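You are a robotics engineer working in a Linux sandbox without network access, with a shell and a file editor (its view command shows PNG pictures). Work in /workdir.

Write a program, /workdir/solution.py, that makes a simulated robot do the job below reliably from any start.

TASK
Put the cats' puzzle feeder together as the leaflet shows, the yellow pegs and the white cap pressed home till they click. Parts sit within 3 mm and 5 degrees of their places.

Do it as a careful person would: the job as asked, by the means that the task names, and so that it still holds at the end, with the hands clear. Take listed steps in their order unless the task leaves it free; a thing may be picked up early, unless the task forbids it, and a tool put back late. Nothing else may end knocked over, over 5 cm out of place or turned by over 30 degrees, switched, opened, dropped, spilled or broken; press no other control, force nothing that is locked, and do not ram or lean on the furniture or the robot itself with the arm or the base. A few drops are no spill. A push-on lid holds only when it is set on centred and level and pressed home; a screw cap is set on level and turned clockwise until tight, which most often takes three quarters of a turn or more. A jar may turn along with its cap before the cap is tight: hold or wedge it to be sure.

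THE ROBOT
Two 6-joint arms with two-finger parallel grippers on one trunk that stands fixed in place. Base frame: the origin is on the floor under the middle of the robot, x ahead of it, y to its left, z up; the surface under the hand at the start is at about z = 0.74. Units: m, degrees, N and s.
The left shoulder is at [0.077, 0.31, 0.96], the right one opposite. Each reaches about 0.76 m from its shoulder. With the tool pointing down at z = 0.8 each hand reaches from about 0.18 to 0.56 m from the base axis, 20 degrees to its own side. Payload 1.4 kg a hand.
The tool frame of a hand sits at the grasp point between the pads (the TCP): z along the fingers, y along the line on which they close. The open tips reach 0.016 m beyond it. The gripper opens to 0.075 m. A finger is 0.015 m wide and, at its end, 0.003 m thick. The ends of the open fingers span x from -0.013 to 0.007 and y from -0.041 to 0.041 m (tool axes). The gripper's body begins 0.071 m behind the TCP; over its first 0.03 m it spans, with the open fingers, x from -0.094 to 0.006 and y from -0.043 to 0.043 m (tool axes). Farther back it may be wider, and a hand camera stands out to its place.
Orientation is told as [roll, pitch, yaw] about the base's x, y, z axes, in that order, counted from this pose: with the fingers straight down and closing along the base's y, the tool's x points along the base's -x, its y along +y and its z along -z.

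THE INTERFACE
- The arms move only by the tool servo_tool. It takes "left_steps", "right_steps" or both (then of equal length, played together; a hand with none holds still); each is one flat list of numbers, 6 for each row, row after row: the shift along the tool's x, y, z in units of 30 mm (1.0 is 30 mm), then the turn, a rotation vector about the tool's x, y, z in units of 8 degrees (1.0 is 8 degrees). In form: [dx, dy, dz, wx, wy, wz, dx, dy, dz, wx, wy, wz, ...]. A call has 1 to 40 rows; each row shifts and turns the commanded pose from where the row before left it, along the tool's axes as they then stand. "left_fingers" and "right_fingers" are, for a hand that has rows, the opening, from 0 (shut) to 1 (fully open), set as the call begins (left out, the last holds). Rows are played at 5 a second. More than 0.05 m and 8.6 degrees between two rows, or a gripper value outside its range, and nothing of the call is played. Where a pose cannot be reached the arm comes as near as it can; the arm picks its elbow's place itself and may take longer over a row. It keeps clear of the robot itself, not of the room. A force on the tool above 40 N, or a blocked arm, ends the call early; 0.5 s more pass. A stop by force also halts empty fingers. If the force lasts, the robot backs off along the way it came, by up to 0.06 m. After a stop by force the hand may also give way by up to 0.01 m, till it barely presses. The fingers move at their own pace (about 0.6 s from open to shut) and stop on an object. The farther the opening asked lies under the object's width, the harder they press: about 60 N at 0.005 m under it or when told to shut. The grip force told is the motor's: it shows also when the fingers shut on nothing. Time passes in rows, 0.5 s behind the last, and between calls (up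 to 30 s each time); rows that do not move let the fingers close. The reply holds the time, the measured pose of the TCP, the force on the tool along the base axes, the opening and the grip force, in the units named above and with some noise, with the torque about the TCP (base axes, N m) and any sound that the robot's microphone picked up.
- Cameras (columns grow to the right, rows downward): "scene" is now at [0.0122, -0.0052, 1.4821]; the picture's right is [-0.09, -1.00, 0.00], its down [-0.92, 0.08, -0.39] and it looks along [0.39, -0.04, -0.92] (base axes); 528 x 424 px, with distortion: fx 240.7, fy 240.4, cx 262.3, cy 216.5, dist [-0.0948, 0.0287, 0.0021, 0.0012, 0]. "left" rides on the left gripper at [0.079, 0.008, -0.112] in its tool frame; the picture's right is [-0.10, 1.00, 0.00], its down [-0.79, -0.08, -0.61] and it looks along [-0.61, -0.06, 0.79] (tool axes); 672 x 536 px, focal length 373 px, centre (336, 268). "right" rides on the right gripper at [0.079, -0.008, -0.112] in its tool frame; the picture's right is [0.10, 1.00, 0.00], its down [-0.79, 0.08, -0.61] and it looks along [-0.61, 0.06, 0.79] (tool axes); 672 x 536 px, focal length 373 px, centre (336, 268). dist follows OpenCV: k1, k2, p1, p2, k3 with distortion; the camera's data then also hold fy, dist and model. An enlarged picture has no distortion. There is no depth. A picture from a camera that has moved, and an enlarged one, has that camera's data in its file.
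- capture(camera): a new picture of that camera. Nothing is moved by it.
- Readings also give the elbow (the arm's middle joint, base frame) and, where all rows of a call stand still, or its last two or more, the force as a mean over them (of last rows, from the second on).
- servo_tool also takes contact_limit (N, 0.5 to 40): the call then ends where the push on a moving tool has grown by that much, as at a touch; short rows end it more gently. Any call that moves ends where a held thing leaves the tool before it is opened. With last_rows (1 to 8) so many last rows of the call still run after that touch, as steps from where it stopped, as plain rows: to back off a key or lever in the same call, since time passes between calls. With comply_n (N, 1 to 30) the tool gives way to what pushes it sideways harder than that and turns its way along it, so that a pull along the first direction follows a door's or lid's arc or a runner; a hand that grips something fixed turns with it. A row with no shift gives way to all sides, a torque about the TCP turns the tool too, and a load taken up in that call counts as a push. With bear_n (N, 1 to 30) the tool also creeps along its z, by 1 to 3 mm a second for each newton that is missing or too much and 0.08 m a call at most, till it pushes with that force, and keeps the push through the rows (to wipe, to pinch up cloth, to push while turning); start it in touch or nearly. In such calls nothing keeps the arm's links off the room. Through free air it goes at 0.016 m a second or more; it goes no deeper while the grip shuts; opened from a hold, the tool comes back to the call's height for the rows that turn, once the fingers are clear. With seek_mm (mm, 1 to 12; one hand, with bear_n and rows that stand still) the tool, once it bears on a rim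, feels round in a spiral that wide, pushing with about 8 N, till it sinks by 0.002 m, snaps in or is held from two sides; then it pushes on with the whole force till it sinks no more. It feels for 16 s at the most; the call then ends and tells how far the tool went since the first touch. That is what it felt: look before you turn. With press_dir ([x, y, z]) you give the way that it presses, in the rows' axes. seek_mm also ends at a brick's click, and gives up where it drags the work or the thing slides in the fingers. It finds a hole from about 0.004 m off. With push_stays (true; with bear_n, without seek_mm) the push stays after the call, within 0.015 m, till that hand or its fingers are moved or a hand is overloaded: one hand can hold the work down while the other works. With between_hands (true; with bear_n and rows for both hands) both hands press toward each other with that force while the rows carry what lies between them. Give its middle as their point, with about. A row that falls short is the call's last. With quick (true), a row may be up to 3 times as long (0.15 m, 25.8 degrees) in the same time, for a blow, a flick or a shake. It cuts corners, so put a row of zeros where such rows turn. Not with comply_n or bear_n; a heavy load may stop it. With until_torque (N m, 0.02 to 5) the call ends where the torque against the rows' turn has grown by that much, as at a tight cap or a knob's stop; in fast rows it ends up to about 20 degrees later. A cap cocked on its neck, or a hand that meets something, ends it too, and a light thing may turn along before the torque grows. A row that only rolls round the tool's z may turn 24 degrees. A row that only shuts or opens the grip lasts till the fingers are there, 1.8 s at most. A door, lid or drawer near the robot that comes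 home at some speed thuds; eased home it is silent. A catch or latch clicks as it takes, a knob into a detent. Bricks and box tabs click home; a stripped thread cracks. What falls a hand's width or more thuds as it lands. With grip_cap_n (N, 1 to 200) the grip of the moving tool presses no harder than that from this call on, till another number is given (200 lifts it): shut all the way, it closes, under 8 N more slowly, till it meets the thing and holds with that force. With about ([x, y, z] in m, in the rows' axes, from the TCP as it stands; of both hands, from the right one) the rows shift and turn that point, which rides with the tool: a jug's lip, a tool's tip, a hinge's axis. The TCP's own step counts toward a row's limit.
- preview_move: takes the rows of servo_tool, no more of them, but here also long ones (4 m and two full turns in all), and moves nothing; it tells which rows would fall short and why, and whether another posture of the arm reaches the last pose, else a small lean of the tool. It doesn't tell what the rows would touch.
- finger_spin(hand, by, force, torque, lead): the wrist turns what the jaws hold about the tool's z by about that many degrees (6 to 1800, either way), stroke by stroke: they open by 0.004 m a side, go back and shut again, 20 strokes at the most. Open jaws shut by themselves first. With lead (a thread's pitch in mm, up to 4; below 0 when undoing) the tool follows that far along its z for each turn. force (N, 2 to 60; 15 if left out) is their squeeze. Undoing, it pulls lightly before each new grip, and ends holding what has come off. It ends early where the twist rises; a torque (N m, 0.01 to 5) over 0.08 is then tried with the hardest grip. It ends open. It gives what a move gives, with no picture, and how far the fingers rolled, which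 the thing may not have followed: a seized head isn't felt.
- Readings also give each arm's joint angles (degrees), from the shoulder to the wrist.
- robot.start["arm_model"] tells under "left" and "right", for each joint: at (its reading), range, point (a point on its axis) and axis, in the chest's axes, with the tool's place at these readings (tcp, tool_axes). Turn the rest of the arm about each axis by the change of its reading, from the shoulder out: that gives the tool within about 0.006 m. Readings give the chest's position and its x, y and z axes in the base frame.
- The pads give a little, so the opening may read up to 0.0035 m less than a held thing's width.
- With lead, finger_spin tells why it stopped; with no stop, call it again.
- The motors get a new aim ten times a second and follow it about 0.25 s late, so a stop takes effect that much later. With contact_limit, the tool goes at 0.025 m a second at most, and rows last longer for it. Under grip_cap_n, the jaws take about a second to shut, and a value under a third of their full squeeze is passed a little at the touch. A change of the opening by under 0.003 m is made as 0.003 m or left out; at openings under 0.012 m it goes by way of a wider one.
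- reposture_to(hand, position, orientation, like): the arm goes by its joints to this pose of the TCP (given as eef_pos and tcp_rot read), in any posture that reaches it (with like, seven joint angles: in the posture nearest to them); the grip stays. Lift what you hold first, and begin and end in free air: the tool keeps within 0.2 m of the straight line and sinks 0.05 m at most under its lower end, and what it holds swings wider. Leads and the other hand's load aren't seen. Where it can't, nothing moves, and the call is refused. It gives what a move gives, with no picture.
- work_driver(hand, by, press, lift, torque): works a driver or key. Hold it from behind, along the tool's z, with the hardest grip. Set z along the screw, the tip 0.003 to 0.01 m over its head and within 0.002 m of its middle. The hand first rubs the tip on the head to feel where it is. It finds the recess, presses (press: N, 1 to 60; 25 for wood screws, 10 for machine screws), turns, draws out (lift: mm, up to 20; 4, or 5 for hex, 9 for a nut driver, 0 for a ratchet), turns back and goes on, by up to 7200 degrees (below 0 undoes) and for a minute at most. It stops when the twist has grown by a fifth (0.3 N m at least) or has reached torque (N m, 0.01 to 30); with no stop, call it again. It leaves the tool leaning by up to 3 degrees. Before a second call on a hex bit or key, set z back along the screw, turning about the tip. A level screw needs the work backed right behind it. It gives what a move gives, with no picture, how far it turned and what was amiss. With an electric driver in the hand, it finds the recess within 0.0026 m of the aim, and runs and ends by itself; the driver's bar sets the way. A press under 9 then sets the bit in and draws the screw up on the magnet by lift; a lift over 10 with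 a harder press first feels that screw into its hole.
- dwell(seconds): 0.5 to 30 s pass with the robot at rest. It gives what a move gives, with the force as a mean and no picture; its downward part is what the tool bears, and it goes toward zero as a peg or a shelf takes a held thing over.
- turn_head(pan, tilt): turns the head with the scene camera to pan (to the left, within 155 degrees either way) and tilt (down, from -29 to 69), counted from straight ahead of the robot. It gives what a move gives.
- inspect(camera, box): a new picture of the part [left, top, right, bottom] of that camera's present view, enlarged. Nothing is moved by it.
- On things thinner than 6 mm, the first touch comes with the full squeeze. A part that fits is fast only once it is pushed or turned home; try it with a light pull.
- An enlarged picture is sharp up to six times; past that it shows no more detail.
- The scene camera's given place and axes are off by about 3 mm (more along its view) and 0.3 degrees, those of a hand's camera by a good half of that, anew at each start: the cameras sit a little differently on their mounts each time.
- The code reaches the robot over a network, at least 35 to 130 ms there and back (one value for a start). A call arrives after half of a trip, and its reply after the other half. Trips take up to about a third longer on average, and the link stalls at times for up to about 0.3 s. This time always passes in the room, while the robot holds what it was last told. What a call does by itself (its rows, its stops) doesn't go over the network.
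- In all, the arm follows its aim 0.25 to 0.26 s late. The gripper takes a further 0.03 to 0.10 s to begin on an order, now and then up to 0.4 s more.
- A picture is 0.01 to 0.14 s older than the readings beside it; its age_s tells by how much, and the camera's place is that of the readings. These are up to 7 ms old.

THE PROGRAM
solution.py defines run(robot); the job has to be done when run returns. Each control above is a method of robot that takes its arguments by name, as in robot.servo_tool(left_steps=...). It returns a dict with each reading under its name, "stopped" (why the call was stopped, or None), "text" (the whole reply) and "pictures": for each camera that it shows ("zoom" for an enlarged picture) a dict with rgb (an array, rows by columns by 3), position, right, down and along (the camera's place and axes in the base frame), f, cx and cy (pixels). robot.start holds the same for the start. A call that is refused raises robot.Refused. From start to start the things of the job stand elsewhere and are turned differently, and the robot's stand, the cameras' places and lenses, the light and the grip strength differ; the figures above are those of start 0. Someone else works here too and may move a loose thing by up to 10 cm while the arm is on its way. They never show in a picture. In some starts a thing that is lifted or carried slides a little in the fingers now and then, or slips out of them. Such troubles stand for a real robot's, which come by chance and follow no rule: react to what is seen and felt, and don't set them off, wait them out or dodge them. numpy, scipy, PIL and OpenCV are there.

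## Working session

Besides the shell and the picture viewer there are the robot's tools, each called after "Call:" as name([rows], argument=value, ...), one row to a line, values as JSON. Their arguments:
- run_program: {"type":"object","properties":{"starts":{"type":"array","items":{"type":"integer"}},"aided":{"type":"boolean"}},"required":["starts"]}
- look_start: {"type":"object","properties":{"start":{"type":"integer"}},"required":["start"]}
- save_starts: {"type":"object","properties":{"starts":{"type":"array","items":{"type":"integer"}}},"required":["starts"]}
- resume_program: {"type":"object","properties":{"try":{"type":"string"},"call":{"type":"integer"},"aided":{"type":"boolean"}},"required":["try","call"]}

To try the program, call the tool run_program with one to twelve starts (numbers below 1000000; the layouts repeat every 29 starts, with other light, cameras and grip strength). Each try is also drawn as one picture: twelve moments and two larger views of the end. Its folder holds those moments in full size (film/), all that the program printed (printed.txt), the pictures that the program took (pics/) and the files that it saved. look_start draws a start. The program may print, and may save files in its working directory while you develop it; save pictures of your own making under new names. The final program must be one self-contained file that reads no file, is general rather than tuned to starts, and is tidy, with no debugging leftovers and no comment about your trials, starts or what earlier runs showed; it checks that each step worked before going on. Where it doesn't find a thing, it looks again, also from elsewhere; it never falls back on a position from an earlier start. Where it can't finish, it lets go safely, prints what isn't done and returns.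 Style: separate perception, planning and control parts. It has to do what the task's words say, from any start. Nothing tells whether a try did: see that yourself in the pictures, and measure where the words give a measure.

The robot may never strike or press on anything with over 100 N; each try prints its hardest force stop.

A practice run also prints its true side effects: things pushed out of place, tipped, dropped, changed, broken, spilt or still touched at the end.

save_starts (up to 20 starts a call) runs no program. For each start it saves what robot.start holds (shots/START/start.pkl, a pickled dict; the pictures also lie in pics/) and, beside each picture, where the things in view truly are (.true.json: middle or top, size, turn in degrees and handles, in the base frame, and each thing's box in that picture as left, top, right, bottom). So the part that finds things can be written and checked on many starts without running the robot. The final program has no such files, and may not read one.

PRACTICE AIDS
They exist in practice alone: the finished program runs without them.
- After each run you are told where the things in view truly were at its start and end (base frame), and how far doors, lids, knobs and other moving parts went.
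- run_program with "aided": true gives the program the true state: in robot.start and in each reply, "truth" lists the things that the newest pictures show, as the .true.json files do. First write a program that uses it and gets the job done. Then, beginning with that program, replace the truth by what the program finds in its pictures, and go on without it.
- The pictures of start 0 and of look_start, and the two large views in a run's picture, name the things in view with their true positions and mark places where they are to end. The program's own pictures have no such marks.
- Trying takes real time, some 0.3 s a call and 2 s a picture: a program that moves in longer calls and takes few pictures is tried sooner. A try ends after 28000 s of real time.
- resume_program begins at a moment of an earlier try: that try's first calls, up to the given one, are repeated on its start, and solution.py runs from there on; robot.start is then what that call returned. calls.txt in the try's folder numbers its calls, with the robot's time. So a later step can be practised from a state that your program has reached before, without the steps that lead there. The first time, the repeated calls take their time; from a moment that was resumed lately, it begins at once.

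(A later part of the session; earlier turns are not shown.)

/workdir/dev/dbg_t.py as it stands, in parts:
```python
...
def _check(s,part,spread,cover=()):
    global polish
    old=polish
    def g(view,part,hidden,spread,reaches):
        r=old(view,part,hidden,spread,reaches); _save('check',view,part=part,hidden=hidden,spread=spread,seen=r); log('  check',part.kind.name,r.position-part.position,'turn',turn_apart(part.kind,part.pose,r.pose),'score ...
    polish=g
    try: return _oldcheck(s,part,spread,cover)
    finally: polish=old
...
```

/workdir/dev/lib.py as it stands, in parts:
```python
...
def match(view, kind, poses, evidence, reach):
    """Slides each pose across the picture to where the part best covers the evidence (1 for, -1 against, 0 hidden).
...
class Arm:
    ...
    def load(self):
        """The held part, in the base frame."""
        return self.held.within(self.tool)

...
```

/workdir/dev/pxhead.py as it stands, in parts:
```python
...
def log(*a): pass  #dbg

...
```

Call:
run_program(starts=[5012,5013,5014,5015,5016,5017,5018,5019,5020,5021,5022,5023])

```text
start 5012: the program ran to its end; ended at 804 s after 752 calls; force stops 0; side effects: none; picture: runs/061_start5012/film.png
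truly, at the start (base frame, m): puzzle board middle [0.511, -0.071, 0.773], turned 147.0 degrees; treat cup middle [0.436, 0.187, 0.763], turned -165.0 degrees; cup lid middle [0.261, 0.347, 0.754], turned -133.0 degrees; treat cup middle [0.529, 0.233, 0.764], turned -91.0 degrees; cup lid middle [0.549, 0.418, 0.754], turned 92.0 degrees; treat cup middle [0.484, 0.312, 0.764], turned -84.0 degrees; cup lid middle [0.578, 0.314, 0.76], turned -179.0 degrees; paw tunnel middle [0.639, -0.487, 0.77], turned 145.0 degrees; paddle spinner middle [0.527, -0.495, 0.758], turned -78.0 degrees; puzzle peg middle [0.454, -0.362, 0.753], turned -82.0 degrees; puzzle peg middle [0.668, -0.379, 0.747], turned -3.0 degrees; puzzle peg middle [0.618, -0.278, 0.747], turned -95.0 degrees; puzzle peg middle [0.663, -0.287, 0.747], turned 26.0 degrees; axle cap middle [0.395, -0.407, 0.749], turned 14.0 degrees; cup board middle [0.529, 0.273, 0.743], turned -91.0 degrees; spinner board middle [0.53, -0.385, 0.75], turned -90.0 degrees
truly, at the end (base frame, m): puzzle board middle [0.372, -0.028, 0.773], turned 119.0 degrees; treat cup middle [0.279, 0.024, 0.77], turned 177.0 degrees; cup lid middle [0.28, 0.024, 0.795], turned 171.0 degrees; treat cup middle [0.325, -0.056, 0.77], turned -143.0 degrees; cup lid middle [0.324, -0.055, 0.795], turned 28.0 degrees; treat cup middle [0.369, -0.134, 0.77], turned -132.0 degrees; cup lid middle [0.37, -0.133, 0.795], turned -175.0 degrees; paw tunnel middle [0.463, -0.092, 0.784], turned 120.0 degrees; paddle spinner middle [0.363, 0.08, 0.78], turned -16.0 degrees; puzzle peg middle [0.424, 0.029, 0.783], turned 155.0 degrees; puzzle peg middle [0.379, 0.004, 0.783], turned 147.0 degrees; puzzle peg middle [0.45, -0.016, 0.783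], turned 105.0 degrees; puzzle peg middle [0.405, -0.042, 0.783], turned -85.0 degrees; axle cap middle [0.364, 0.08, 0.805], turned 97.0 degrees
The feeder is put together.

start 5013: the program ran to its end; ended at 1009 s after 975 calls; force stops 0; side effects: none; picture: runs/061_start5013/film.png
truly, at the start (base frame, m): puzzle board middle [0.493, 0.032, 0.773], turned 144.0 degrees; treat cup middle [0.36, 0.282, 0.758], turned 132.0 degrees; cup lid middle [0.372, 0.405, 0.754], turned 148.0 degrees; treat cup middle [0.516, 0.312, 0.764], turned 120.0 degrees; cup lid middle [0.545, 0.473, 0.754], turned 61.0 degrees; treat cup middle [0.663, 0.285, 0.764], turned -90.0 degrees; cup lid middle [0.624, 0.472, 0.754], turned 74.0 degrees; paw tunnel middle [0.66, -0.37, 0.777], turned -90.0 degrees; paddle spinner middle [0.55, -0.415, 0.76], turned -93.0 degrees; puzzle peg middle [0.397, -0.263, 0.747], turned 140.0 degrees; puzzle peg middle [0.724, -0.39, 0.748], turned -19.0 degrees; puzzle peg middle [0.678, -0.322, 0.754], turned -113.0 degrees; puzzle peg middle [0.483, -0.416, 0.753], turned 139.0 degrees; axle cap middle [0.485, -0.37, 0.755], turned 0.0 degrees; cup board middle [0.58, 0.325, 0.743], turned -90.0 degrees; spinner board middle [0.58, -0.335, 0.75], turned -90.0 degrees
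truly, at the end (base frame, m): puzzle board middle [0.392, -0.014, 0.773], turned 113.0 degrees; treat cup middle [0.378, -0.119, 0.77], turned 80.0 degrees; cup lid middle [0.379, -0.119, 0.795], turned 78.0 degrees; treat cup middle [0.342, -0.036, 0.77], turned 66.0 degrees; cup lid middle [0.342, -0.036, 0.795], turned -6.0 degrees; treat cup middle [0.305, 0.046, 0.77], turned 167.0 degrees; cup lid middle [0.304, 0.046, 0.795], turned -78.0 degrees; paw tunnel middle [0.476, -0.087, 0.784], turned -67.0 degrees; paddle spinner middle [0.396, 0.095, 0.78], turned -22.0 degrees; puzzle peg middle [0.471, -0.01, 0.783], turned -50.0 degrees; puzzle peg middle [0.451, 0.037, 0.783], turned -19.0 degrees; puzzle peg middle [0.403, 0.017, 0.783], turned 128.0 degrees; puzzle peg middle [0.424, -0.031, 0.783], turned 38.0 degrees; axle cap middle [0.396, 0.094, 0.805], turned 130.0 degrees
Setback: the right hand doesn't see the peg where it was
The feeder is put together.

start 5014: the program ran to its end; ended at 845 s after 822 calls; force stops 0; side effects: none; picture: runs/061_start5014/film.png
truly, at the start (base frame, m): puzzle board middle [0.495, -0.069, 0.773], turned -121.0 degrees; treat cup middle [0.461, 0.199, 0.764], turned -121.0 degrees; cup lid middle [0.337, 0.303, 0.754], turned -103.0 degrees; treat cup middle [0.446, 0.42, 0.758], turned 30.0 degrees; cup lid middle [0.566, 0.306, 0.76], turned 112.0 degrees; treat cup middle [0.583, 0.425, 0.758], turned -45.0 degrees; cup lid middle [0.542, 0.229, 0.76], turned 70.0 degrees; paw tunnel middle [0.613, -0.433, 0.777], turned -98.0 degrees; paddle spinner middle [0.512, -0.406, 0.76], turned -136.0 degrees; puzzle peg middle [0.338, -0.306, 0.747], turned -142.0 degrees; puzzle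 peg middle [0.619, -0.378, 0.753], turned -91.0 degrees; puzzle peg middle [0.601, -0.315, 0.753], turned 69.0 degrees; puzzle peg middle [0.635, -0.348, 0.777], turned -8.0 degrees; axle cap middle [0.421, -0.4, 0.755], turned 142.0 degrees; cup board middle [0.53, 0.275, 0.743], turned -90.0 degrees; spinner board middle [0.539, -0.387, 0.75], turned -98.0 degrees
truly, at the end (base frame, m): puzzle board middle [0.35, -0.022, 0.773], turned -178.0 degrees; treat cup middle [0.352, -0.078, 0.77], turned -102.0 degrees; cup lid middle [0.351, -0.078, 0.795], turned 147.0 degrees; treat cup middle [0.442, -0.074, 0.77], turned -79.0 degrees; cup lid middle [0.261, -0.081, 0.795], turned 62.0 degrees; treat cup middle [0.261, -0.08, 0.77], turned -146.0 degrees; cup lid middle [0.442, -0.075, 0.795], turned -8.0 degrees; paw tunnel middle [0.448, 0.029, 0.784], turned 2.0 degrees; paddle spinner middle [0.25, 0.02, 0.78], turned -42.0 degrees; puzzle peg middle [0.325, -0.001, 0.783], turned -33.0 degrees; puzzle peg middle [0.375, 0.053, 0.783], turned -2.0 degrees; puzzle peg middle [0.323, 0.051, 0.783], turned -130.0 degrees; puzzle peg middle [0.377, 0.001, 0.783], turned 88.0 degrees; axle cap middle [0.25, 0.02, 0.805], turned -168.0 degrees
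The feeder is put together.

start 5015: the program ran to its end; ended at 981 s after 887 calls; force stops 0; side effects: none; picture: runs/061_start5015/film.png
truly, at the start (base frame, m): puzzle board middle [0.534, 0.077, 0.773], turned 98.0 degrees; treat cup middle [0.314, 0.262, 0.758], turned 37.0 degrees; cup lid middle [0.417, 0.462, 0.759], turned -34.0 degrees; cup lid middle [0.588, 0.495, 0.754], turned 14.0 degrees; treat cup middle [0.625, 0.355, 0.764], turned -104.0 degrees; cup lid middle [0.51, 0.52, 0.754], turned -175.0 degrees; paw tunnel middle [0.564, -0.174, 0.767], turned -172.0 degrees; paddle spinner middle [0.515, -0.32, 0.76], turned -45.0 degrees; puzzle peg middle [0.364, -0.267, 0.748], turned 75.0 degrees; puzzle peg middle [0.6, -0.267, 0.753], turned -114.0 degrees; puzzle peg middle [0.663, -0.194, 0.748], turned -174.0 degrees; puzzle peg middle [0.666, -0.247, 0.751], turned 67.0 degrees; axle cap middle [0.298, -0.297, 0.749], turned -120.0 degrees; cup board middle [0.53, 0.375, 0.743], turned -90.0 degrees; spinner board middle [0.53, -0.285, 0.75], turned -90.0 degrees
truly, at the end (base frame, m): puzzle board middle [0.372, 0.003, 0.773], turned 116.0 degrees; treat cup middle [0.322, -0.02, 0.77], turned -5.0 degrees; cup lid middle [0.281, 0.059, 0.795], turned 162.0 degrees; treat cup middle [0.362, -0.102, 0.77], turned -97.0 degrees; cup lid middle [0.362, -0.102, 0.795], turned -102.0 degrees; cup lid middle [0.323, -0.021, 0.795], turned 111.0 degrees; paw tunnel middle [0.458, -0.066, 0.784], turned 116.0 degrees; paddle spinner middle [0.37, 0.111, 0.78], turned -19.0 degrees; puzzle peg middle [0.45, 0.01, 0.783], turned -55.0 degrees; puzzle peg middle [0.381, 0.034, 0.783], turned 11.0 degrees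; puzzle peg middle [0.404, -0.013, 0.783], turned 148.0 degrees; puzzle peg middle [0.428, 0.057, 0.783], turned -23.0 degrees; axle cap middle [0.37, 0.111, 0.805], turned -91.0 degrees
The feeder is put together.

start 5016: the program ran to its end; ended at 916 s after 817 calls; force stops 0; side effects: none; picture: runs/061_start5016/film.png
truly, at the start (base frame, m): puzzle board middle [0.484, -0.151, 0.773], turned 177.0 degrees; treat cup middle [0.453, 0.112, 0.758], turned 36.0 degrees; cup lid middle [0.417, 0.197, 0.76], turned -120.0 degrees; treat cup middle [0.514, 0.229, 0.764], turned -166.0 degrees; cup lid middle [0.519, 0.298, 0.76], turned -102.0 degrees; treat cup middle [0.634, 0.185, 0.764], turned -56.0 degrees; cup lid middle [0.621, 0.37, 0.754], turned 153.0 degrees; paw tunnel middle [0.521, -0.426, 0.775], turned 95.0 degrees; paddle spinner middle [0.492, -0.519, 0.76], turned 98.0 degrees; puzzle peg middle [0.426, -0.44, 0.753], turned -11.0 degrees; puzzle peg middle [0.671, -0.471, 0.747], turned -6.0 degrees; puzzle peg middle [0.422, -0.498, 0.753], turned 11.0 degrees; puzzle peg middle [0.608, -0.289, 0.748], turned 72.0 degrees; axle cap middle [0.364, -0.457, 0.749], turned -165.0 degrees; cup board middle [0.53, 0.225, 0.743], turned -90.0 degrees; spinner board middle [0.53, -0.435, 0.75], turned -90.0 degrees
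truly, at the end (base frame, m): puzzle board middle [0.37, -0.035, 0.773], turned 125.0 degrees; treat cup middle [0.376, -0.141, 0.77], turned 15.0 degrees; cup lid middle [0.375, -0.141, 0.795], turned -98.0 degrees; treat cup middle [0.325, -0.067, 0.77], turned 151.0 degrees; cup lid middle [0.325, -0.066, 0.795], turned -154.0 degrees; treat cup middle [0.274, 0.006, 0.77], turned -88.0 degrees; cup lid middle [0.273, 0.007, 0.795], turned 81.0 degrees; paw tunnel middle [0.467, -0.09, 0.784], turned 125.0 degrees; paddle spinner middle [0.352, 0.071, 0.78], turned 170.0 degrees; puzzle peg middle [0.417, 0.027, 0.783], turned -125.0 degrees; puzzle peg middle [0.374, -0.003, 0.783], turned -51.0 degrees; puzzle peg middle [0.404, -0.046, 0.783], turned -60.0 degrees; puzzle peg middle [0.447, -0.016, 0.783], turned -25.0 degrees; axle cap middle [0.352, 0.072, 0.805], turned -84.0 degrees
Setback: the right hand doesn't see the board where it was
The feeder is put together.

start 5017: the program ran to its end; ended at 860 s after 775 calls; force stops 1, the hardest at 40 N; side effects: none; picture: runs/061_start5017/film.png
truly, at the start (base frame, m): puzzle board middle [0.49, -0.049, 0.773], turned -135.0 degrees; treat cup middle [0.461, 0.209, 0.764], turned -170.0 degrees; cup lid middle [0.286, 0.275, 0.754], turned -71.0 degrees; treat cup middle [0.443, 0.411, 0.758], turned 97.0 degrees; cup lid middle [0.53, 0.317, 0.76], turned -90.0 degrees; treat cup middle [0.561, 0.416, 0.758], turned 158.0 degrees; cup lid middle [0.55, 0.248, 0.76], turned -10.0 degrees; paw tunnel middle [0.61, -0.42, 0.777], turned -90.0 degrees; paddle spinner middle [0.48, -0.457, 0.76], turned -135.0 degrees; puzzle peg middle [0.348, -0.347, 0.747], turned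 -165.0 degrees; puzzle peg middle [0.662, -0.327, 0.752], turned -74.0 degrees; puzzle peg middle [0.555, -0.393, 0.754], turned 95.0 degrees; puzzle peg middle [0.66, -0.359, 0.753], turned 56.0 degrees; axle cap middle [0.363, -0.426, 0.749], turned -146.0 degrees; cup board middle [0.53, 0.275, 0.743], turned -90.0 degrees; spinner board middle [0.53, -0.385, 0.75], turned -90.0 degrees
truly, at the end (base frame, m): puzzle board middle [0.372, -0.027, 0.773], turned -177.0 degrees; treat cup middle [0.376, -0.082, 0.77], turned 153.0 degrees; cup lid middle [0.285, -0.088, 0.795], turned -74.0 degrees; treat cup middle [0.466, -0.077, 0.77], turned 45.0 degrees; cup lid middle [0.466, -0.076, 0.795], turned -132.0 degrees; treat cup middle [0.286, -0.088, 0.77], turned 95.0 degrees; cup lid middle [0.376, -0.081, 0.795], turned -61.0 degrees; paw tunnel middle [0.468, 0.027, 0.784], turned 3.0 degrees; paddle spinner middle [0.271, 0.013, 0.78], turned -42.0 degrees; puzzle peg middle [0.398, -0.003, 0.783], turned -62.0 degrees; puzzle peg middle [0.395, 0.049, 0.783], turned -113.0 degrees; puzzle peg middle [0.346, -0.006, 0.783], turned -54.0 degrees; puzzle peg middle [0.343, 0.046, 0.783], turned -164.0 degrees; axle cap middle [0.271, 0.013, 0.805], turned -30.0 degrees
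Setback: the right arm doesn't reach that far
The feeder is put together.

start 5018: the program ran to its end; ended at 863 s after 798 calls; force stops 0; side effects: none; picture: runs/061_start5018/film.png
truly, at the start (base frame, m): puzzle board middle [0.45, 0.035, 0.773], turned -47.0 degrees; treat cup middle [0.274, 0.274, 0.758], turned -152.0 degrees; cup lid middle [0.397, 0.378, 0.759], turned -155.0 degrees; treat cup middle [0.517, 0.371, 0.764], turned 96.0 degrees; cup lid middle [0.487, 0.513, 0.754], turned -71.0 degrees; treat cup middle [0.613, 0.335, 0.764], turned -90.0 degrees; cup lid middle [0.59, 0.507, 0.754], turned -155.0 degrees; paw tunnel middle [0.572, -0.199, 0.77], turned -80.0 degrees; paddle spinner middle [0.522, -0.377, 0.76], turned -100.0 degrees; puzzle peg middle [0.369, -0.238, 0.747], turned 3.0 degrees; puzzle peg middle [0.652, -0.28, 0.753], turned -125.0 degrees; puzzle peg middle [0.519, -0.291, 0.753], turned -145.0 degrees; puzzle peg middle [0.61, -0.285, 0.753], turned -93.0 degrees; axle cap middle [0.372, -0.313, 0.749], turned 29.0 degrees; spinner board middle [0.541, -0.299, 0.75], turned -87.0 degrees; cup board middle [0.53, 0.375, 0.743], turned -90.0 degrees
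truly, at the end (base frame, m): puzzle board middle [0.431, 0.039, 0.773], turned -34.0 degrees; treat cup middle [0.388, 0.134, 0.77], turned 129.0 degrees; cup lid middle [0.388, 0.135, 0.795], turned 167.0 degrees; treat cup middle [0.461, 0.085, 0.77], turned 51.0 degrees; cup lid middle [0.46, 0.085, 0.795], turned -124.0 degrees; treat cup middle [0.537, 0.034, 0.77], turned -88.0 degrees; cup lid middle [0.537, 0.034, 0.795], turned -171.0 degrees; paw tunnel middle [0.322, 0.055, 0.784], turned -34.0 degrees; paddle spinner middle [0.486, -0.054, 0.78], turned -80.0 degrees; puzzle peg middle [0.439, 0.007, 0.783], turned 71.0 degrees; puzzle peg middle [0.366, -0.007, 0.783], turned -102.0 degrees; puzzle peg middle [0.41, -0.036, 0.783], turned -19.0 degrees; puzzle peg middle [0.395, 0.036, 0.783], turned -19.0 degrees; axle cap middle [0.487, -0.054, 0.805], turned 74.0 degrees
Setback: the left hand doesn't see the cup where it was
Setback: the right fingers shut to 0.0000 m instead of 0.0160 m
Setback: the right fingers shut to 0.0000 m instead of 0.0155 m
The feeder is put together.

start 5019: the program ran to its end; ended at 910 s after 854 calls; force stops 0; side effects: none; picture: runs/061_start5019/film.png
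truly, at the start (base frame, m): puzzle board middle [0.551, 0.035, 0.773], turned 73.0 degrees; treat cup middle [0.331, 0.28, 0.758], turned -66.0 degrees; cup lid middle [0.426, 0.378, 0.76], turned 105.0 degrees; treat cup middle [0.53, 0.335, 0.764], turned -90.0 degrees; cup lid middle [0.589, 0.405, 0.76], turned -78.0 degrees; treat cup middle [0.458, 0.509, 0.758], turned 139.0 degrees; cup lid middle [0.632, 0.522, 0.754], turned -5.0 degrees; paw tunnel middle [0.593, -0.275, 0.777], turned -7.0 degrees; paddle spinner middle [0.509, -0.365, 0.76], turned 0.0 degrees; puzzle peg middle [0.369, -0.261, 0.747], turned 127.0 degrees; puzzle peg middle [0.487, -0.259, 0.753], turned 105.0 degrees; puzzle peg middle [0.508, -0.205, 0.753], turned -91.0 degrees; puzzle peg middle [0.498, -0.295, 0.753], turned -26.0 degrees; axle cap middle [0.349, -0.331, 0.749], turned -70.0 degrees; spinner board middle [0.53, -0.285, 0.75], turned -90.0 degrees; cup board middle [0.53, 0.375, 0.743], turned -90.0 degrees
truly, at the end (base frame, m): puzzle board middle [0.355, -0.002, 0.773], turned 108.0 degrees; treat cup middle [0.274, 0.068, 0.77], turned -127.0 degrees; cup lid middle [0.33, -0.104, 0.795], turned 25.0 degrees; treat cup middle [0.302, -0.018, 0.77], turned -156.0 degrees; cup lid middle [0.301, -0.019, 0.795], turned 178.0 degrees; treat cup middle [0.33, -0.103, 0.77], turned 48.0 degrees; cup lid middle [0.273, 0.068, 0.795], turned -139.0 degrees; paw tunnel middle [0.43, -0.083, 0.784], turned -72.0 degrees; paddle spinner middle [0.369, 0.106, 0.78], turned 62.0 degrees; puzzle peg middle [0.434, -0.006, 0.783], turned 174.0 degrees; puzzle peg middle [0.368, 0.028, 0.783], turned 162.0 degrees; puzzle peg middle [0.418, 0.044, 0.783], turned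 -10.0 degrees; puzzle peg middle [0.384, -0.022, 0.783], turned -78.0 degrees; axle cap middle [0.369, 0.106, 0.805], turned -82.0 degrees
Setback: the right hand doesn't see the peg where it was
The feeder is put together.

start 5020: the program ran to its end; ended at 813 s after 806 calls; force stops 0; side effects: none; picture: runs/061_start5020/film.png
truly, at the start (base frame, m): puzzle board middle [0.434, 0.001, 0.773], turned -66.0 degrees; treat cup middle [0.457, 0.268, 0.764], turned -33.0 degrees; cup lid middle [0.349, 0.322, 0.754], turned 110.0 degrees; treat cup middle [0.53, 0.285, 0.764], turned -90.0 degrees; cup lid middle [0.501, 0.362, 0.76], turned 71.0 degrees; treat cup middle [0.613, 0.285, 0.764], turned -90.0 degrees; cup lid middle [0.6, 0.411, 0.759], turned 24.0 degrees; paw tunnel middle [0.614, -0.417, 0.773], turned -82.0 degrees; paddle spinner middle [0.485, -0.405, 0.76], turned -172.0 degrees; puzzle peg middle [0.388, -0.25, 0.747], turned -156.0 degrees; puzzle peg middle [0.5, -0.283, 0.777], turned 0.0 degrees; puzzle peg middle [0.558, -0.392, 0.753], turned 153.0 degrees; puzzle peg middle [0.579, -0.308, 0.753], turned 80.0 degrees; axle cap middle [0.283, -0.367, 0.749], turned 23.0 degrees; cup board middle [0.53, 0.325, 0.743], turned -90.0 degrees; spinner board middle [0.53, -0.335, 0.75], turned -90.0 degrees
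truly, at the end (base frame, m): puzzle board middle [0.414, 0.017, 0.773], turned -51.0 degrees; treat cup middle [0.457, 0.053, 0.77], turned -58.0 degrees; cup lid middle [0.512, -0.018, 0.795], turned 81.0 degrees; treat cup middle [0.4, 0.122, 0.77], turned 104.0 degrees; cup lid middle [0.458, 0.052, 0.795], turned 17.0 degrees; treat cup middle [0.513, -0.018, 0.77], turned 136.0 degrees; cup lid middle [0.401, 0.122, 0.795], turned -104.0 degrees; paw tunnel middle [0.314, 0.064, 0.784], turned -51.0 degrees; paddle spinner middle [0.44, -0.088, 0.78], turned -96.0 degrees; puzzle peg middle [0.372, -0.048, 0.783], turned -178.0 degrees; puzzle peg middle [0.412, -0.015, 0.783], turned 24.0 degrees; puzzle peg middle [0.379, 0.025, 0.783], turned 8.0 degrees; puzzle peg middle [0.339, -0.007, 0.783], turned -128.0 degrees; axle cap middle [0.44, -0.088, 0.805], turned 110.0 degrees
Setback: the cup has moved
Setback: the right fingers shut to 0.0000 m instead of 0.0160 m
The feeder is put together.

start 5021: the program ran to its end; ended at 974 s after 867 calls; force stops 0; side effects: none; picture: runs/061_start5021/film.png
truly, at the start (base frame, m): puzzle board middle [0.508, 0.083, 0.773], turned -52.0 degrees; treat cup middle [0.247, 0.261, 0.758], turned 166.0 degrees; cup lid middle [0.4, 0.384, 0.76], turned -166.0 degrees; treat cup middle [0.532, 0.345, 0.764], turned -53.0 degrees; cup lid middle [0.532, 0.465, 0.758], turned -35.0 degrees; cup lid middle [0.634, 0.44, 0.76], turned 141.0 degrees; paw tunnel middle [0.564, -0.151, 0.768], turned 176.0 degrees; paddle spinner middle [0.515, -0.32, 0.76], turned -45.0 degrees; puzzle peg middle [0.348, -0.232, 0.748], turned 155.0 degrees; puzzle peg middle [0.689, -0.31, 0.747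], turned -177.0 degrees; puzzle peg middle [0.424, -0.434, 0.748], turned -96.0 degrees; puzzle peg middle [0.66, -0.256, 0.752], turned 46.0 degrees; axle cap middle [0.306, -0.323, 0.749], turned -24.0 degrees; cup board middle [0.53, 0.375, 0.743], turned -90.0 degrees; spinner board middle [0.53, -0.285, 0.75], turned -90.0 degrees
truly, at the end (base frame, m): puzzle board middle [0.412, 0.049, 0.773], turned -12.0 degrees; treat cup middle [0.336, 0.122, 0.77], turned 104.0 degrees; cup lid middle [0.425, 0.104, 0.795], turned 95.0 degrees; treat cup middle [0.512, 0.085, 0.77], turned -70.0 degrees; cup lid middle [0.511, 0.086, 0.795], turned -116.0 degrees; treat cup middle [0.424, 0.104, 0.77], turned -82.0 degrees; cup lid middle [0.336, 0.123, 0.795], turned 4.0 degrees; paw tunnel middle [0.305, 0.023, 0.784], turned 168.0 degrees; paddle spinner middle [0.499, -0.016, 0.78], turned 33.0 degrees; puzzle peg middle [0.431, 0.023, 0.783], turned -43.0 degrees; puzzle peg middle [0.38, 0.034, 0.783], turned -159.0 degrees; puzzle peg middle [0.421, -0.028, 0.783], turned -166.0 degrees; puzzle peg middle [0.37, -0.017, 0.783], turned -39.0 degrees; axle cap middle [0.499, -0.016, 0.805], turned 118.0 degrees
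The feeder is put together.

start 5022: the program ran to its end; ended at 928 s after 921 calls; force stops 0; side effects: none; picture: runs/061_start5022/film.png
truly, at the start (base frame, m): puzzle board middle [0.536, 0.019, 0.773], turned -99.0 degrees; treat cup middle [0.32, 0.299, 0.758], turned 16.0 degrees; cup lid middle [0.329, 0.385, 0.754], turned -2.0 degrees; treat cup middle [0.525, 0.517, 0.758], turned 157.0 degrees; cup lid middle [0.531, 0.376, 0.76], turned 165.0 degrees; treat cup middle [0.613, 0.335, 0.764], turned -90.0 degrees; cup lid middle [0.624, 0.508, 0.754], turned -123.0 degrees; paw tunnel middle [0.648, -0.384, 0.767], turned -174.0 degrees; paddle spinner middle [0.515, -0.32, 0.76], turned -45.0 degrees; puzzle peg middle [0.382, -0.211, 0.749], turned -87.0 degrees; puzzle peg middle [0.585, -0.209, 0.753], turned -86.0 degrees; puzzle peg middle [0.526, -0.16, 0.748], turned -75.0 degrees; puzzle peg middle [0.394, -0.354, 0.751], turned -128.0 degrees; axle cap middle [0.292, -0.307, 0.749], turned -160.0 degrees; spinner board middle [0.53, -0.285, 0.75], turned -90.0 degrees; cup board middle [0.53, 0.375, 0.743], turned -90.0 degrees
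truly, at the end (base frame, m): puzzle board middle [0.365, -0.006, 0.773], turned -178.0 degrees; treat cup middle [0.277, -0.064, 0.77], turned -53.0 degrees; cup lid middle [0.365, -0.062, 0.795], turned -132.0 degrees; treat cup middle [0.365, -0.062, 0.77], turned 74.0 degrees; cup lid middle [0.458, -0.059, 0.795], turned 132.0 degrees; treat cup middle [0.457, -0.058, 0.77], turned -106.0 degrees; cup lid middle [0.278, -0.063, 0.795], turned 52.0 degrees; paw tunnel middle [0.463, 0.045, 0.784], turned 2.0 degrees; paddle spinner middle [0.265, 0.037, 0.78], turned 47.0 degrees; puzzle peg middle [0.392, 0.017, 0.783], turned -133.0 degrees; puzzle peg middle [0.338, 0.067, 0.783], turned -159.0 degrees; puzzle peg middle [0.39, 0.069, 0.783], turned 17.0 degrees; puzzle peg middle [0.34, 0.015, 0.783], turned -32.0 degrees; axle cap middle [0.265, 0.037, 0.805], turned -15.0 degrees
The feeder is put together.

start 5023: the program ran to its end; ended at 894 s after 894 calls; force stops 0; side effects: none; picture: runs/061_start5023/film.png
truly, at the start (base frame, m): puzzle board middle [0.517, 0.111, 0.773], turned 165.0 degrees; treat cup middle [0.276, 0.286, 0.758], turned -146.0 degrees; cup lid middle [0.33, 0.476, 0.754], turned 58.0 degrees; treat cup middle [0.48, 0.357, 0.764], turned 67.0 degrees; cup lid middle [0.485, 0.45, 0.76], turned 138.0 degrees; cup lid middle [0.565, 0.462, 0.76], turned -84.0 degrees; paw tunnel middle [0.61, -0.32, 0.777], turned -90.0 degrees; paddle spinner middle [0.526, -0.34, 0.76], turned -171.0 degrees; puzzle peg middle [0.422, -0.197, 0.753], turned 37.0 degrees; puzzle peg middle [0.516, -0.206, 0.753], turned -86.0 degrees; puzzle peg middle [0.527, -0.27, 0.753], turned -126.0 degrees;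 puzzle peg middle [0.641, -0.404, 0.747], turned -81.0 degrees; axle cap middle [0.435, -0.32, 0.755], turned 0.0 degrees; cup board middle [0.474, 0.389, 0.743], turned -98.0 degrees; spinner board middle [0.53, -0.285, 0.75], turned -90.0 degrees
truly, at the end (base frame, m): puzzle board middle [0.369, -0.005, 0.773], turned 171.0 degrees; treat cup middle [0.272, -0.045, 0.77], turned -146.0 degrees; cup lid middle [0.361, -0.058, 0.795], turned -26.0 degrees; treat cup middle [0.361, -0.059, 0.77], turned 14.0 degrees; cup lid middle [0.45, -0.074, 0.795], turned 71.0 degrees; treat cup middle [0.449, -0.074, 0.77], turned -155.0 degrees; cup lid middle [0.273, -0.046, 0.795], turned 86.0 degrees; paw tunnel middle [0.475, 0.026, 0.784], turned -9.0 degrees; paddle spinner middle [0.279, 0.057, 0.78], turned -54.0 degrees; puzzle peg middle [0.4, 0.013, 0.783], turned -36.0 degrees; puzzle peg middle [0.357, 0.072, 0.783], turned -29.0 degrees; puzzle peg middle [0.408, 0.064, 0.783], turned -20.0 degrees; puzzle peg middle [0.348, 0.021, 0.783], turned 65.0 degrees; axle cap middle [0.279, 0.057, 0.805], turned 107.0 degrees; cup board middle [0.474, 0.389, 0.743], turned -98.0 degrees
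Setback: the cup can't be seated as it is held
Setback: the fingers have landed on something beside the peg
Setback: the cap slipped out
The feeder is put together.
```

```bash
cd /workdir && cmp solution.py final_060.py && ls runs/061_start5015/film | tail -8 && cat > dev/measure.py <<'E'
import numpy as np
from scipy.optimize import least_squares
# start: board (x, y, yaw), cups+lids, tunnel (x, y, yaw), spinner (x, y, yaw), pegs, cap   [mm, degrees]
D={
5012:((372,-28,119),[(279,24),(280,24),(325,-56),(324,-55),(369,-134),(370,-133)],(463,-92,120),(363,80,-16),[(424,29),(379,4),(450,-16),(405,-42)],(364,80)),
5013:((392,-14,113),[(378,-119),(379,-119),(342,-36),(342,-36),(305,46),(304,46)],(476,-87,-67),(396,95,-22),[(471,-10),(451,37),(403,17),(424,-31)],(396,94)),
5014:((350,-22,-178),[(352,-78),(351,-78),(442,-74),(261,-81),(261,-80),(442,-75)],(448,29,2),(250,20,-42),[(325,-1),(375,53),(323,51),(377,1)],(250,20)),
5015:((372,3,116),[(322,-20),(281,59),(362,-102),(362,-102),(323,-21)],(458,-66,116),(370,111,-19),[(450,10),(381,34),(404,-13),(428,57)],(370,111)),
5016:((370,-35,125),[(376,-141),(375,-141),(325,-67),(325,-66),(274,6),(273,7)],(467,-90,125),(352,71,170),[(417,27),(374,-3),(404,-46),(447,-16)],(352,72)),
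5017:((372,-27,-177),[(376,-82),(285,-88),(466,-77),(466,-76),(286,-88),(376,-81)],(468,27,3),(271,13,-42),[(398,-3),(395,49),(346,-6),(343,46)],(271,13)),
5018:((431,39,-34),[(388,134),(388,135),(461,85),(460,85),(537,34),(537,34)],(322,55,-34),(486,-54,-80),[(439,7),(366,-7),(410,-36),(395,36)],(487,-54)),
5019:((355,-2,108),[(274,68),(330,-104),(302,-18),(301,-19),(330,-103),(273,68)],(430,-83,-72),(369,106,62),[(434,-6),(368,28),(418,44),(384,-22)],(369,106)),
5020:((414,17,-51),[(457,53),(512,-18),(400,122),(458,52),(513,-18),(401,122)],(314,64,-51),(440,-88,-96),[(372,-48),(412,-15),(379,25),(339,-7)],(440,-88)),
5021:((412,49,-12),[(336,122),(425,104),(512,85),(511,86),(424,104),(336,123)],(305,23,168),(499,-16,33),[(431,23),(380,34),(421,-28),(370,-17)],(499,-16)),
5022:((365,-6,-178),[(277,-64),(365,-62),(365,-62),(458,-59),(457,-58),(278,-63)],(463,45,2),(265,37,47),[(392,17),(338,67),(390,69),(340,15)],(265,37)),
5023:((369,-5,171),[(272,-45),(361,-58),(361,-59),(450,-74),(449,-74),(273,-46)],(475,26,-9),(279,57,-54),[(400,13),(357,72),(408,64),(348,21)],(279,57)),
}
W=np.array([(-90,55),(0,55),(90,55)]);P=np.array([(-28,-22),(24,-22),(-28,-74),(24,-74)]);T=np.array([(-100,-48)]);A=np.array([(98,-46)])
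def err(b,pts,places):
    c,s=np.cos(np.radians(b[2])),np.sin(np.radians(b[2])); loc=(np.array(pts,float)-b[:2])@np.array([[c,-s],[s,c]])
    d=loc[:,None]-places; return d[np.arange(len(loc)),np.linalg.norm(d,axis=2).argmin(1)]
for k,(b,cl,t,sp,pg,cap) in D.items():
    b0=np.array(b,float)
    b=least_squares(lambda b:np.r_[err(b,pg,P).ravel(),err(b,[cap],A).ravel(),b[:2]-b0[:2]],b0,bounds=(b0-.5,b0+.5)).x
    m=lambda p,q:np.linalg.norm(err(b,p,q),axis=1).max()
    print(k,'cups/lids %.1f tunnel %.1f spinner %.1f pegs %.1f cap %.1f mm'%(m(cl,W),m([t[:2]],T),m([sp[:2]],A),m(pg,P),m([cap],A)),'| tunnel %.1f spinner %.1f deg'%((t[2]-b[2]+90)%180-90,(sp[2]-b[2])%90-45))
E
python3 dev/measure.py
```

```text
04_166s.png
05_229s.png
06_297s.png
07_425s.png
08_535s.png
09_668s.png
10_925s.png
11_981s.png
5012 cups/lids 2.0 tunnel 0.5 spinner 0.8 pegs 0.5 cap 0.3 mm | tunnel 0.6 spinner -0.4 deg
5013 cups/lids 2.4 tunnel 0.2 spinner 0.8 pegs 0.6 cap 0.3 mm | tunnel -0.3 spinner -0.3 deg
5014 cups/lids 1.6 tunnel 0.9 spinner 0.2 pegs 0.1 cap 0.2 mm | tunnel -0.3 spinner 0.7 deg
5015 cups/lids 1.9 tunnel 0.8 spinner 0.1 pegs 0.6 cap 0.1 mm | tunnel -0.0 spinner -0.0 deg
5016 cups/lids 1.7 tunnel 0.7 spinner 0.7 pegs 0.4 cap 0.3 mm | tunnel 0.3 spinner 0.3 deg
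5017 cups/lids 1.6 tunnel 0.6 spinner 0.3 pegs 0.3 cap 0.3 mm | tunnel -0.5 spinner -0.5 deg
5018 cups/lids 1.5 tunnel 1.1 spinner 0.9 pegs 0.5 cap 0.2 mm | tunnel -0.3 spinner -1.3 deg
5019 cups/lids 2.1 tunnel 1.1 spinner 0.4 pegs 0.5 cap 0.4 mm | tunnel 0.3 spinner -0.7 deg
5020 cups/lids 1.4 tunnel 0.8 spinner 0.2 pegs 0.5 cap 0.2 mm | tunnel 0.0 spinner 0.0 deg
5021 cups/lids 1.7 tunnel 0.4 spinner 0.4 pegs 0.5 cap 0.4 mm | tunnel -0.2 spinner -0.2 deg
5022 cups/lids 1.9 tunnel 0.5 spinner 0.4 pegs 0.2 cap 0.4 mm | tunnel 0.0 spinner 0.0 deg
5023 cups/lids 2.7 tunnel 0.7 spinner 0.5 pegs 0.4 cap 0.5 mm | tunnel 0.3 spinner 0.3 deg
```

View /workdir/runs/061_start5015/film.png

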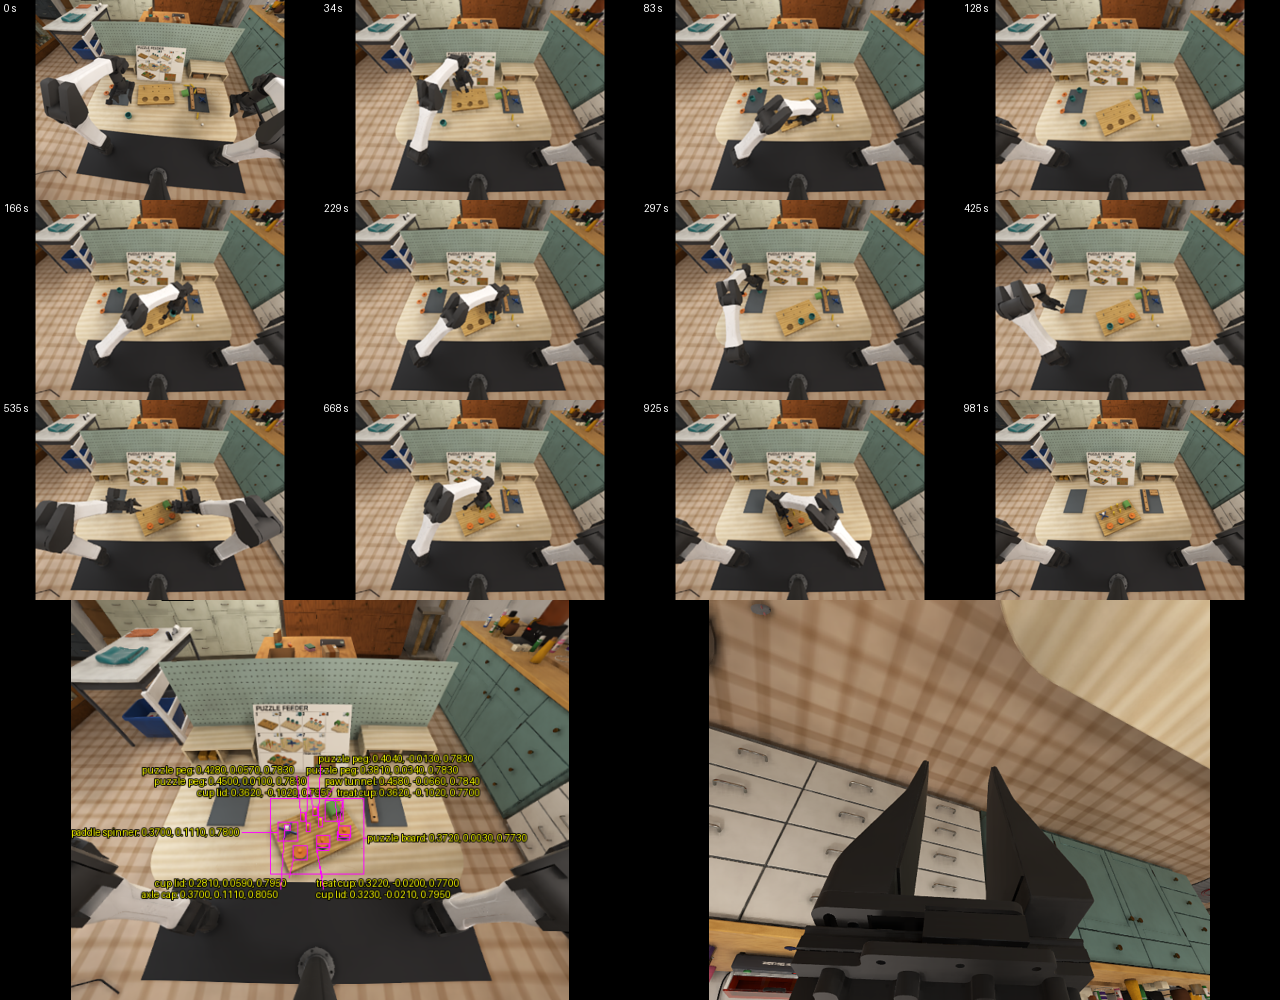

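```bash
cd /workdir && cat >> dev/measure.py <<'E'
print()
cups,lids,rel=[],[],[]
for k,(b,cl,t,sp,pg,cap) in D.items():
    b0=np.array(b,float)
    b=least_squares(lambda b:np.r_[err(b,pg,P).ravel(),err(b,[cap,sp[:2]],A).ravel(),err(b,[t[:2]],T).ravel(),b[:2]-b0[:2],(b[2]-b0[2])],b0).x
    if len(cl)<6: continue
    cups+=list(err(b,cl[0::2],W)); lids+=list(err(b,cl[1::2],W))
    print(k,np.round(b-b0,1),np.round(err(b,cl[0::2],W),1).tolist(),np.round(err(b,cl[1::2],W),1).tolist())
for n,a in (('cups',cups),('lids',lids)):
    a=np.array(a); r=np.linalg.norm(a,axis=1); print(n,'mean',a.mean(0).round(2),'rms %.2f max %.2f'%(np.sqrt((r**2).mean()),r.max()))
E
python3 dev/measure.py | tail -14; sed -n 66,72p src/c_things.py
```

```text
5012 [-0.2 -0.1  0.5] [[1.0, 0.2], [-1.3, -0.6], [-0.8, -0.5]] [[0.5, -0.7], [0.1, -0.2], [-0.5, -1.9]]
5013 [0.3 0.2 0.2] [[-1.0, -0.4], [-0.6, -0.0], [-0.6, 1.7]] [[-1.4, -1.3], [-0.6, -0.0], [-0.2, 2.6]]
5014 [-0.2 -0.2  0.1] [[-0.2, 0.9], [-0.3, 0.2], [0.8, -0.5]] [[0.8, 0.8], [0.9, 0.5], [-0.2, 1.2]]
5016 [ 0.1 -0.2 -0.2] [[-0.2, 0.6], [-0.3, 0.2], [-1.2, 0.3]] [[0.4, 1.4], [0.5, -0.4], [0.1, 0.6]]
5017 [-0.5  0.2  0.5] [[-1.1, 0.4], [-1.3, 0.9], [-0.9, 0.9]] [[0.1, 0.9], [-1.3, -0.1], [-1.2, -0.6]]
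5018 [ 0.1 -0.2  0. ] [[1.1, -0.2], [-1.0, 0.0], [0.5, 0.2]] [[0.5, 0.7], [-1.8, -0.5], [0.5, 0.2]]
5019 [-0.4  0.4 -0.5] [[0.6, 0.9], [0.2, 0.1], [0.7, -1.0]] [[-0.3, -0.7], [-0.5, 1.4], [0.9, 1.9]]
5020 [0.1 0.2 0. ] [[-0.8, 0.9], [-0.3, 0.1], [-0.3, -0.3]] [[-1.0, -1.1], [0.6, 1.1], [0.4, 0.9]]
5021 [0.4 0.4 0.1] [[0.3, 0.3], [0.1, 0.4], [0.1, 0.8]] [[1.1, 1.0], [-1.1, 1.2], [0.1, 1.3]]
5022 [-0.4  0.  -0.1] [[-0.6, 0.1], [1.4, 1.0], [-0.7, -0.0]] [[1.4, 1.0], [-1.6, 1.0], [-1.6, -0.8]]
5023 [-0.5  0.4 -0.4] [[-1.4, 0.6], [-1.5, -0.1], [-0.8, 0.3]] [[-1.4, -1.1], [-1.8, 0.1], [-2.6, 1.4]]
cups mean [-0.32  0.25] rms 1.04 max 1.79
lids mean [-0.31  0.35] rms 1.50 max 2.95


CUP = Kind("cup", [lathe((21.5, -18), (23, -16.5), (23, 18))], (180, 22, 0.42), 16e-4, 0.014, 0.002,
           rims=((0.0197, 0.018, 1, 1),))
LID = Kind("lid", [lathe((18, -14.5), (19.5, -7.2)), lathe((24, -7.2), (24, -4.3), (23, -3.4)),
                   lathe((7.5, -4), (7.3, 12), (5, 14.5))], (21, 7, 0.46), 12e-4, 0.0075, 0.002)
TUNNEL = Kind("tunnel", tunnel_pieces(), (102, 28, 0.35), 12e-4, 0.012, 0.002, period=180)
```

```bash
cd /workdir && f=$(find shots -name "*.true.json" | head -1); echo $f; head -c 700 $f; echo; tail -3 runs/061_start5023/calls.txt
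```

```text
shots/3/pics/000_scene.true.json
{"time_s": 0.0, "things": [{"name": "puzzle board", "centre": [0.434, 0.001, 0.773], "size": [0.3, 0.2, 0.066], "yaw": -66.0, "tilt": 0, "foot_top_z": [0.74, 0.806], "box": [180, 177, 311, 282]}, {"name": "treat cup", "centre": [0.457, 0.268, 0.764], "size": [0.046, 0.046, 0.036], "yaw": -33.0, "tilt": 0, "foot_top_z": [0.746, 0.782], "box": [139, 219, 152, 234]}, {"name": "cup lid", "centre": [0.349, 0.322, 0.754], "size": [0.048, 0.048, 0.029], "yaw": 110.0, "tilt": 0, "foot_top_z": [0.74, 0.769], "box": [117, 255, 135, 273]}, {"name": "treat cup", "centre": [0.53, 0.285, 0.764], "size": [0.046, 0.046, 0.036], "yaw": -90.0, "tilt": 0, "foot_top_z": [0.746, 0.782], "box": [135, 193, 145, 21
892 893.7 s inspect
893 893.8 s inspect
894 893.8 s inspect
```

```bash
cd /workdir && python3 - <<'E'
import glob,re,pickle
import numpy as np
out={'cup':[],'lid':[]}
for f in sorted(glob.glob('runs/04[4-9]_start*/log.txt')+glob.glob('runs/05[289]_start*/log.txt')):
    d=f[:-7]
    for l in open(f):
        m=re.match(r'(\d+) finish (cup|lid) \[(.*)\] (\S+)',l)
        if m and float(m[4])>0.8:
            try: p=pickle.load(open(f'{d}L{int(m[1]):04d}_check.pkl','rb'))
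            except FileNotFoundError: continue
            goal,seen,eye=p['part'][2][:3,3],p['seen'][2][:3,3],p['camera'][:3,3]
            ray=seen-eye; e=(seen-ray*(seen[2]-goal[2])/ray[2]-goal)[:2]*1000
            u=ray[:2]/np.linalg.norm(ray[:2])
            out[m[2]].append((e@u,e[0]*-u[1]+e[1]*u[0],np.degrees(np.arctan2(np.linalg.norm(ray[:2]),-ray[2]))))
for k,a in out.items():
    a=np.array(a); print(k,len(a),'view angle',np.percentile(a[:,2],[5,50,95]).round())
    print(' along',np.percentile(a[:,0],[0,1,5,25,50,75,95,99,100]).round(1))
    print(' across',np.percentile(a[:,1],[0,1,5,25,50,75,95,99,100]).round(1))
E
```

```text
cup 276 view angle [26. 34. 51.]
 along [-2.  -1.7 -1.3 -1.  -0.6 -0.2  0.5  0.9  2.8]
 across [-1.5 -1.1 -0.8 -0.3  0.1  0.4  0.9  1.3  1.4]
lid 276 view angle [25. 41. 51.]
 along [-2.5 -2.  -1.6 -0.6 -0.1  0.4  1.3  2.   2.2]
 across [-2.4 -2.1 -1.5 -0.4  0.1  0.7  1.6  1.9  2.1]
```

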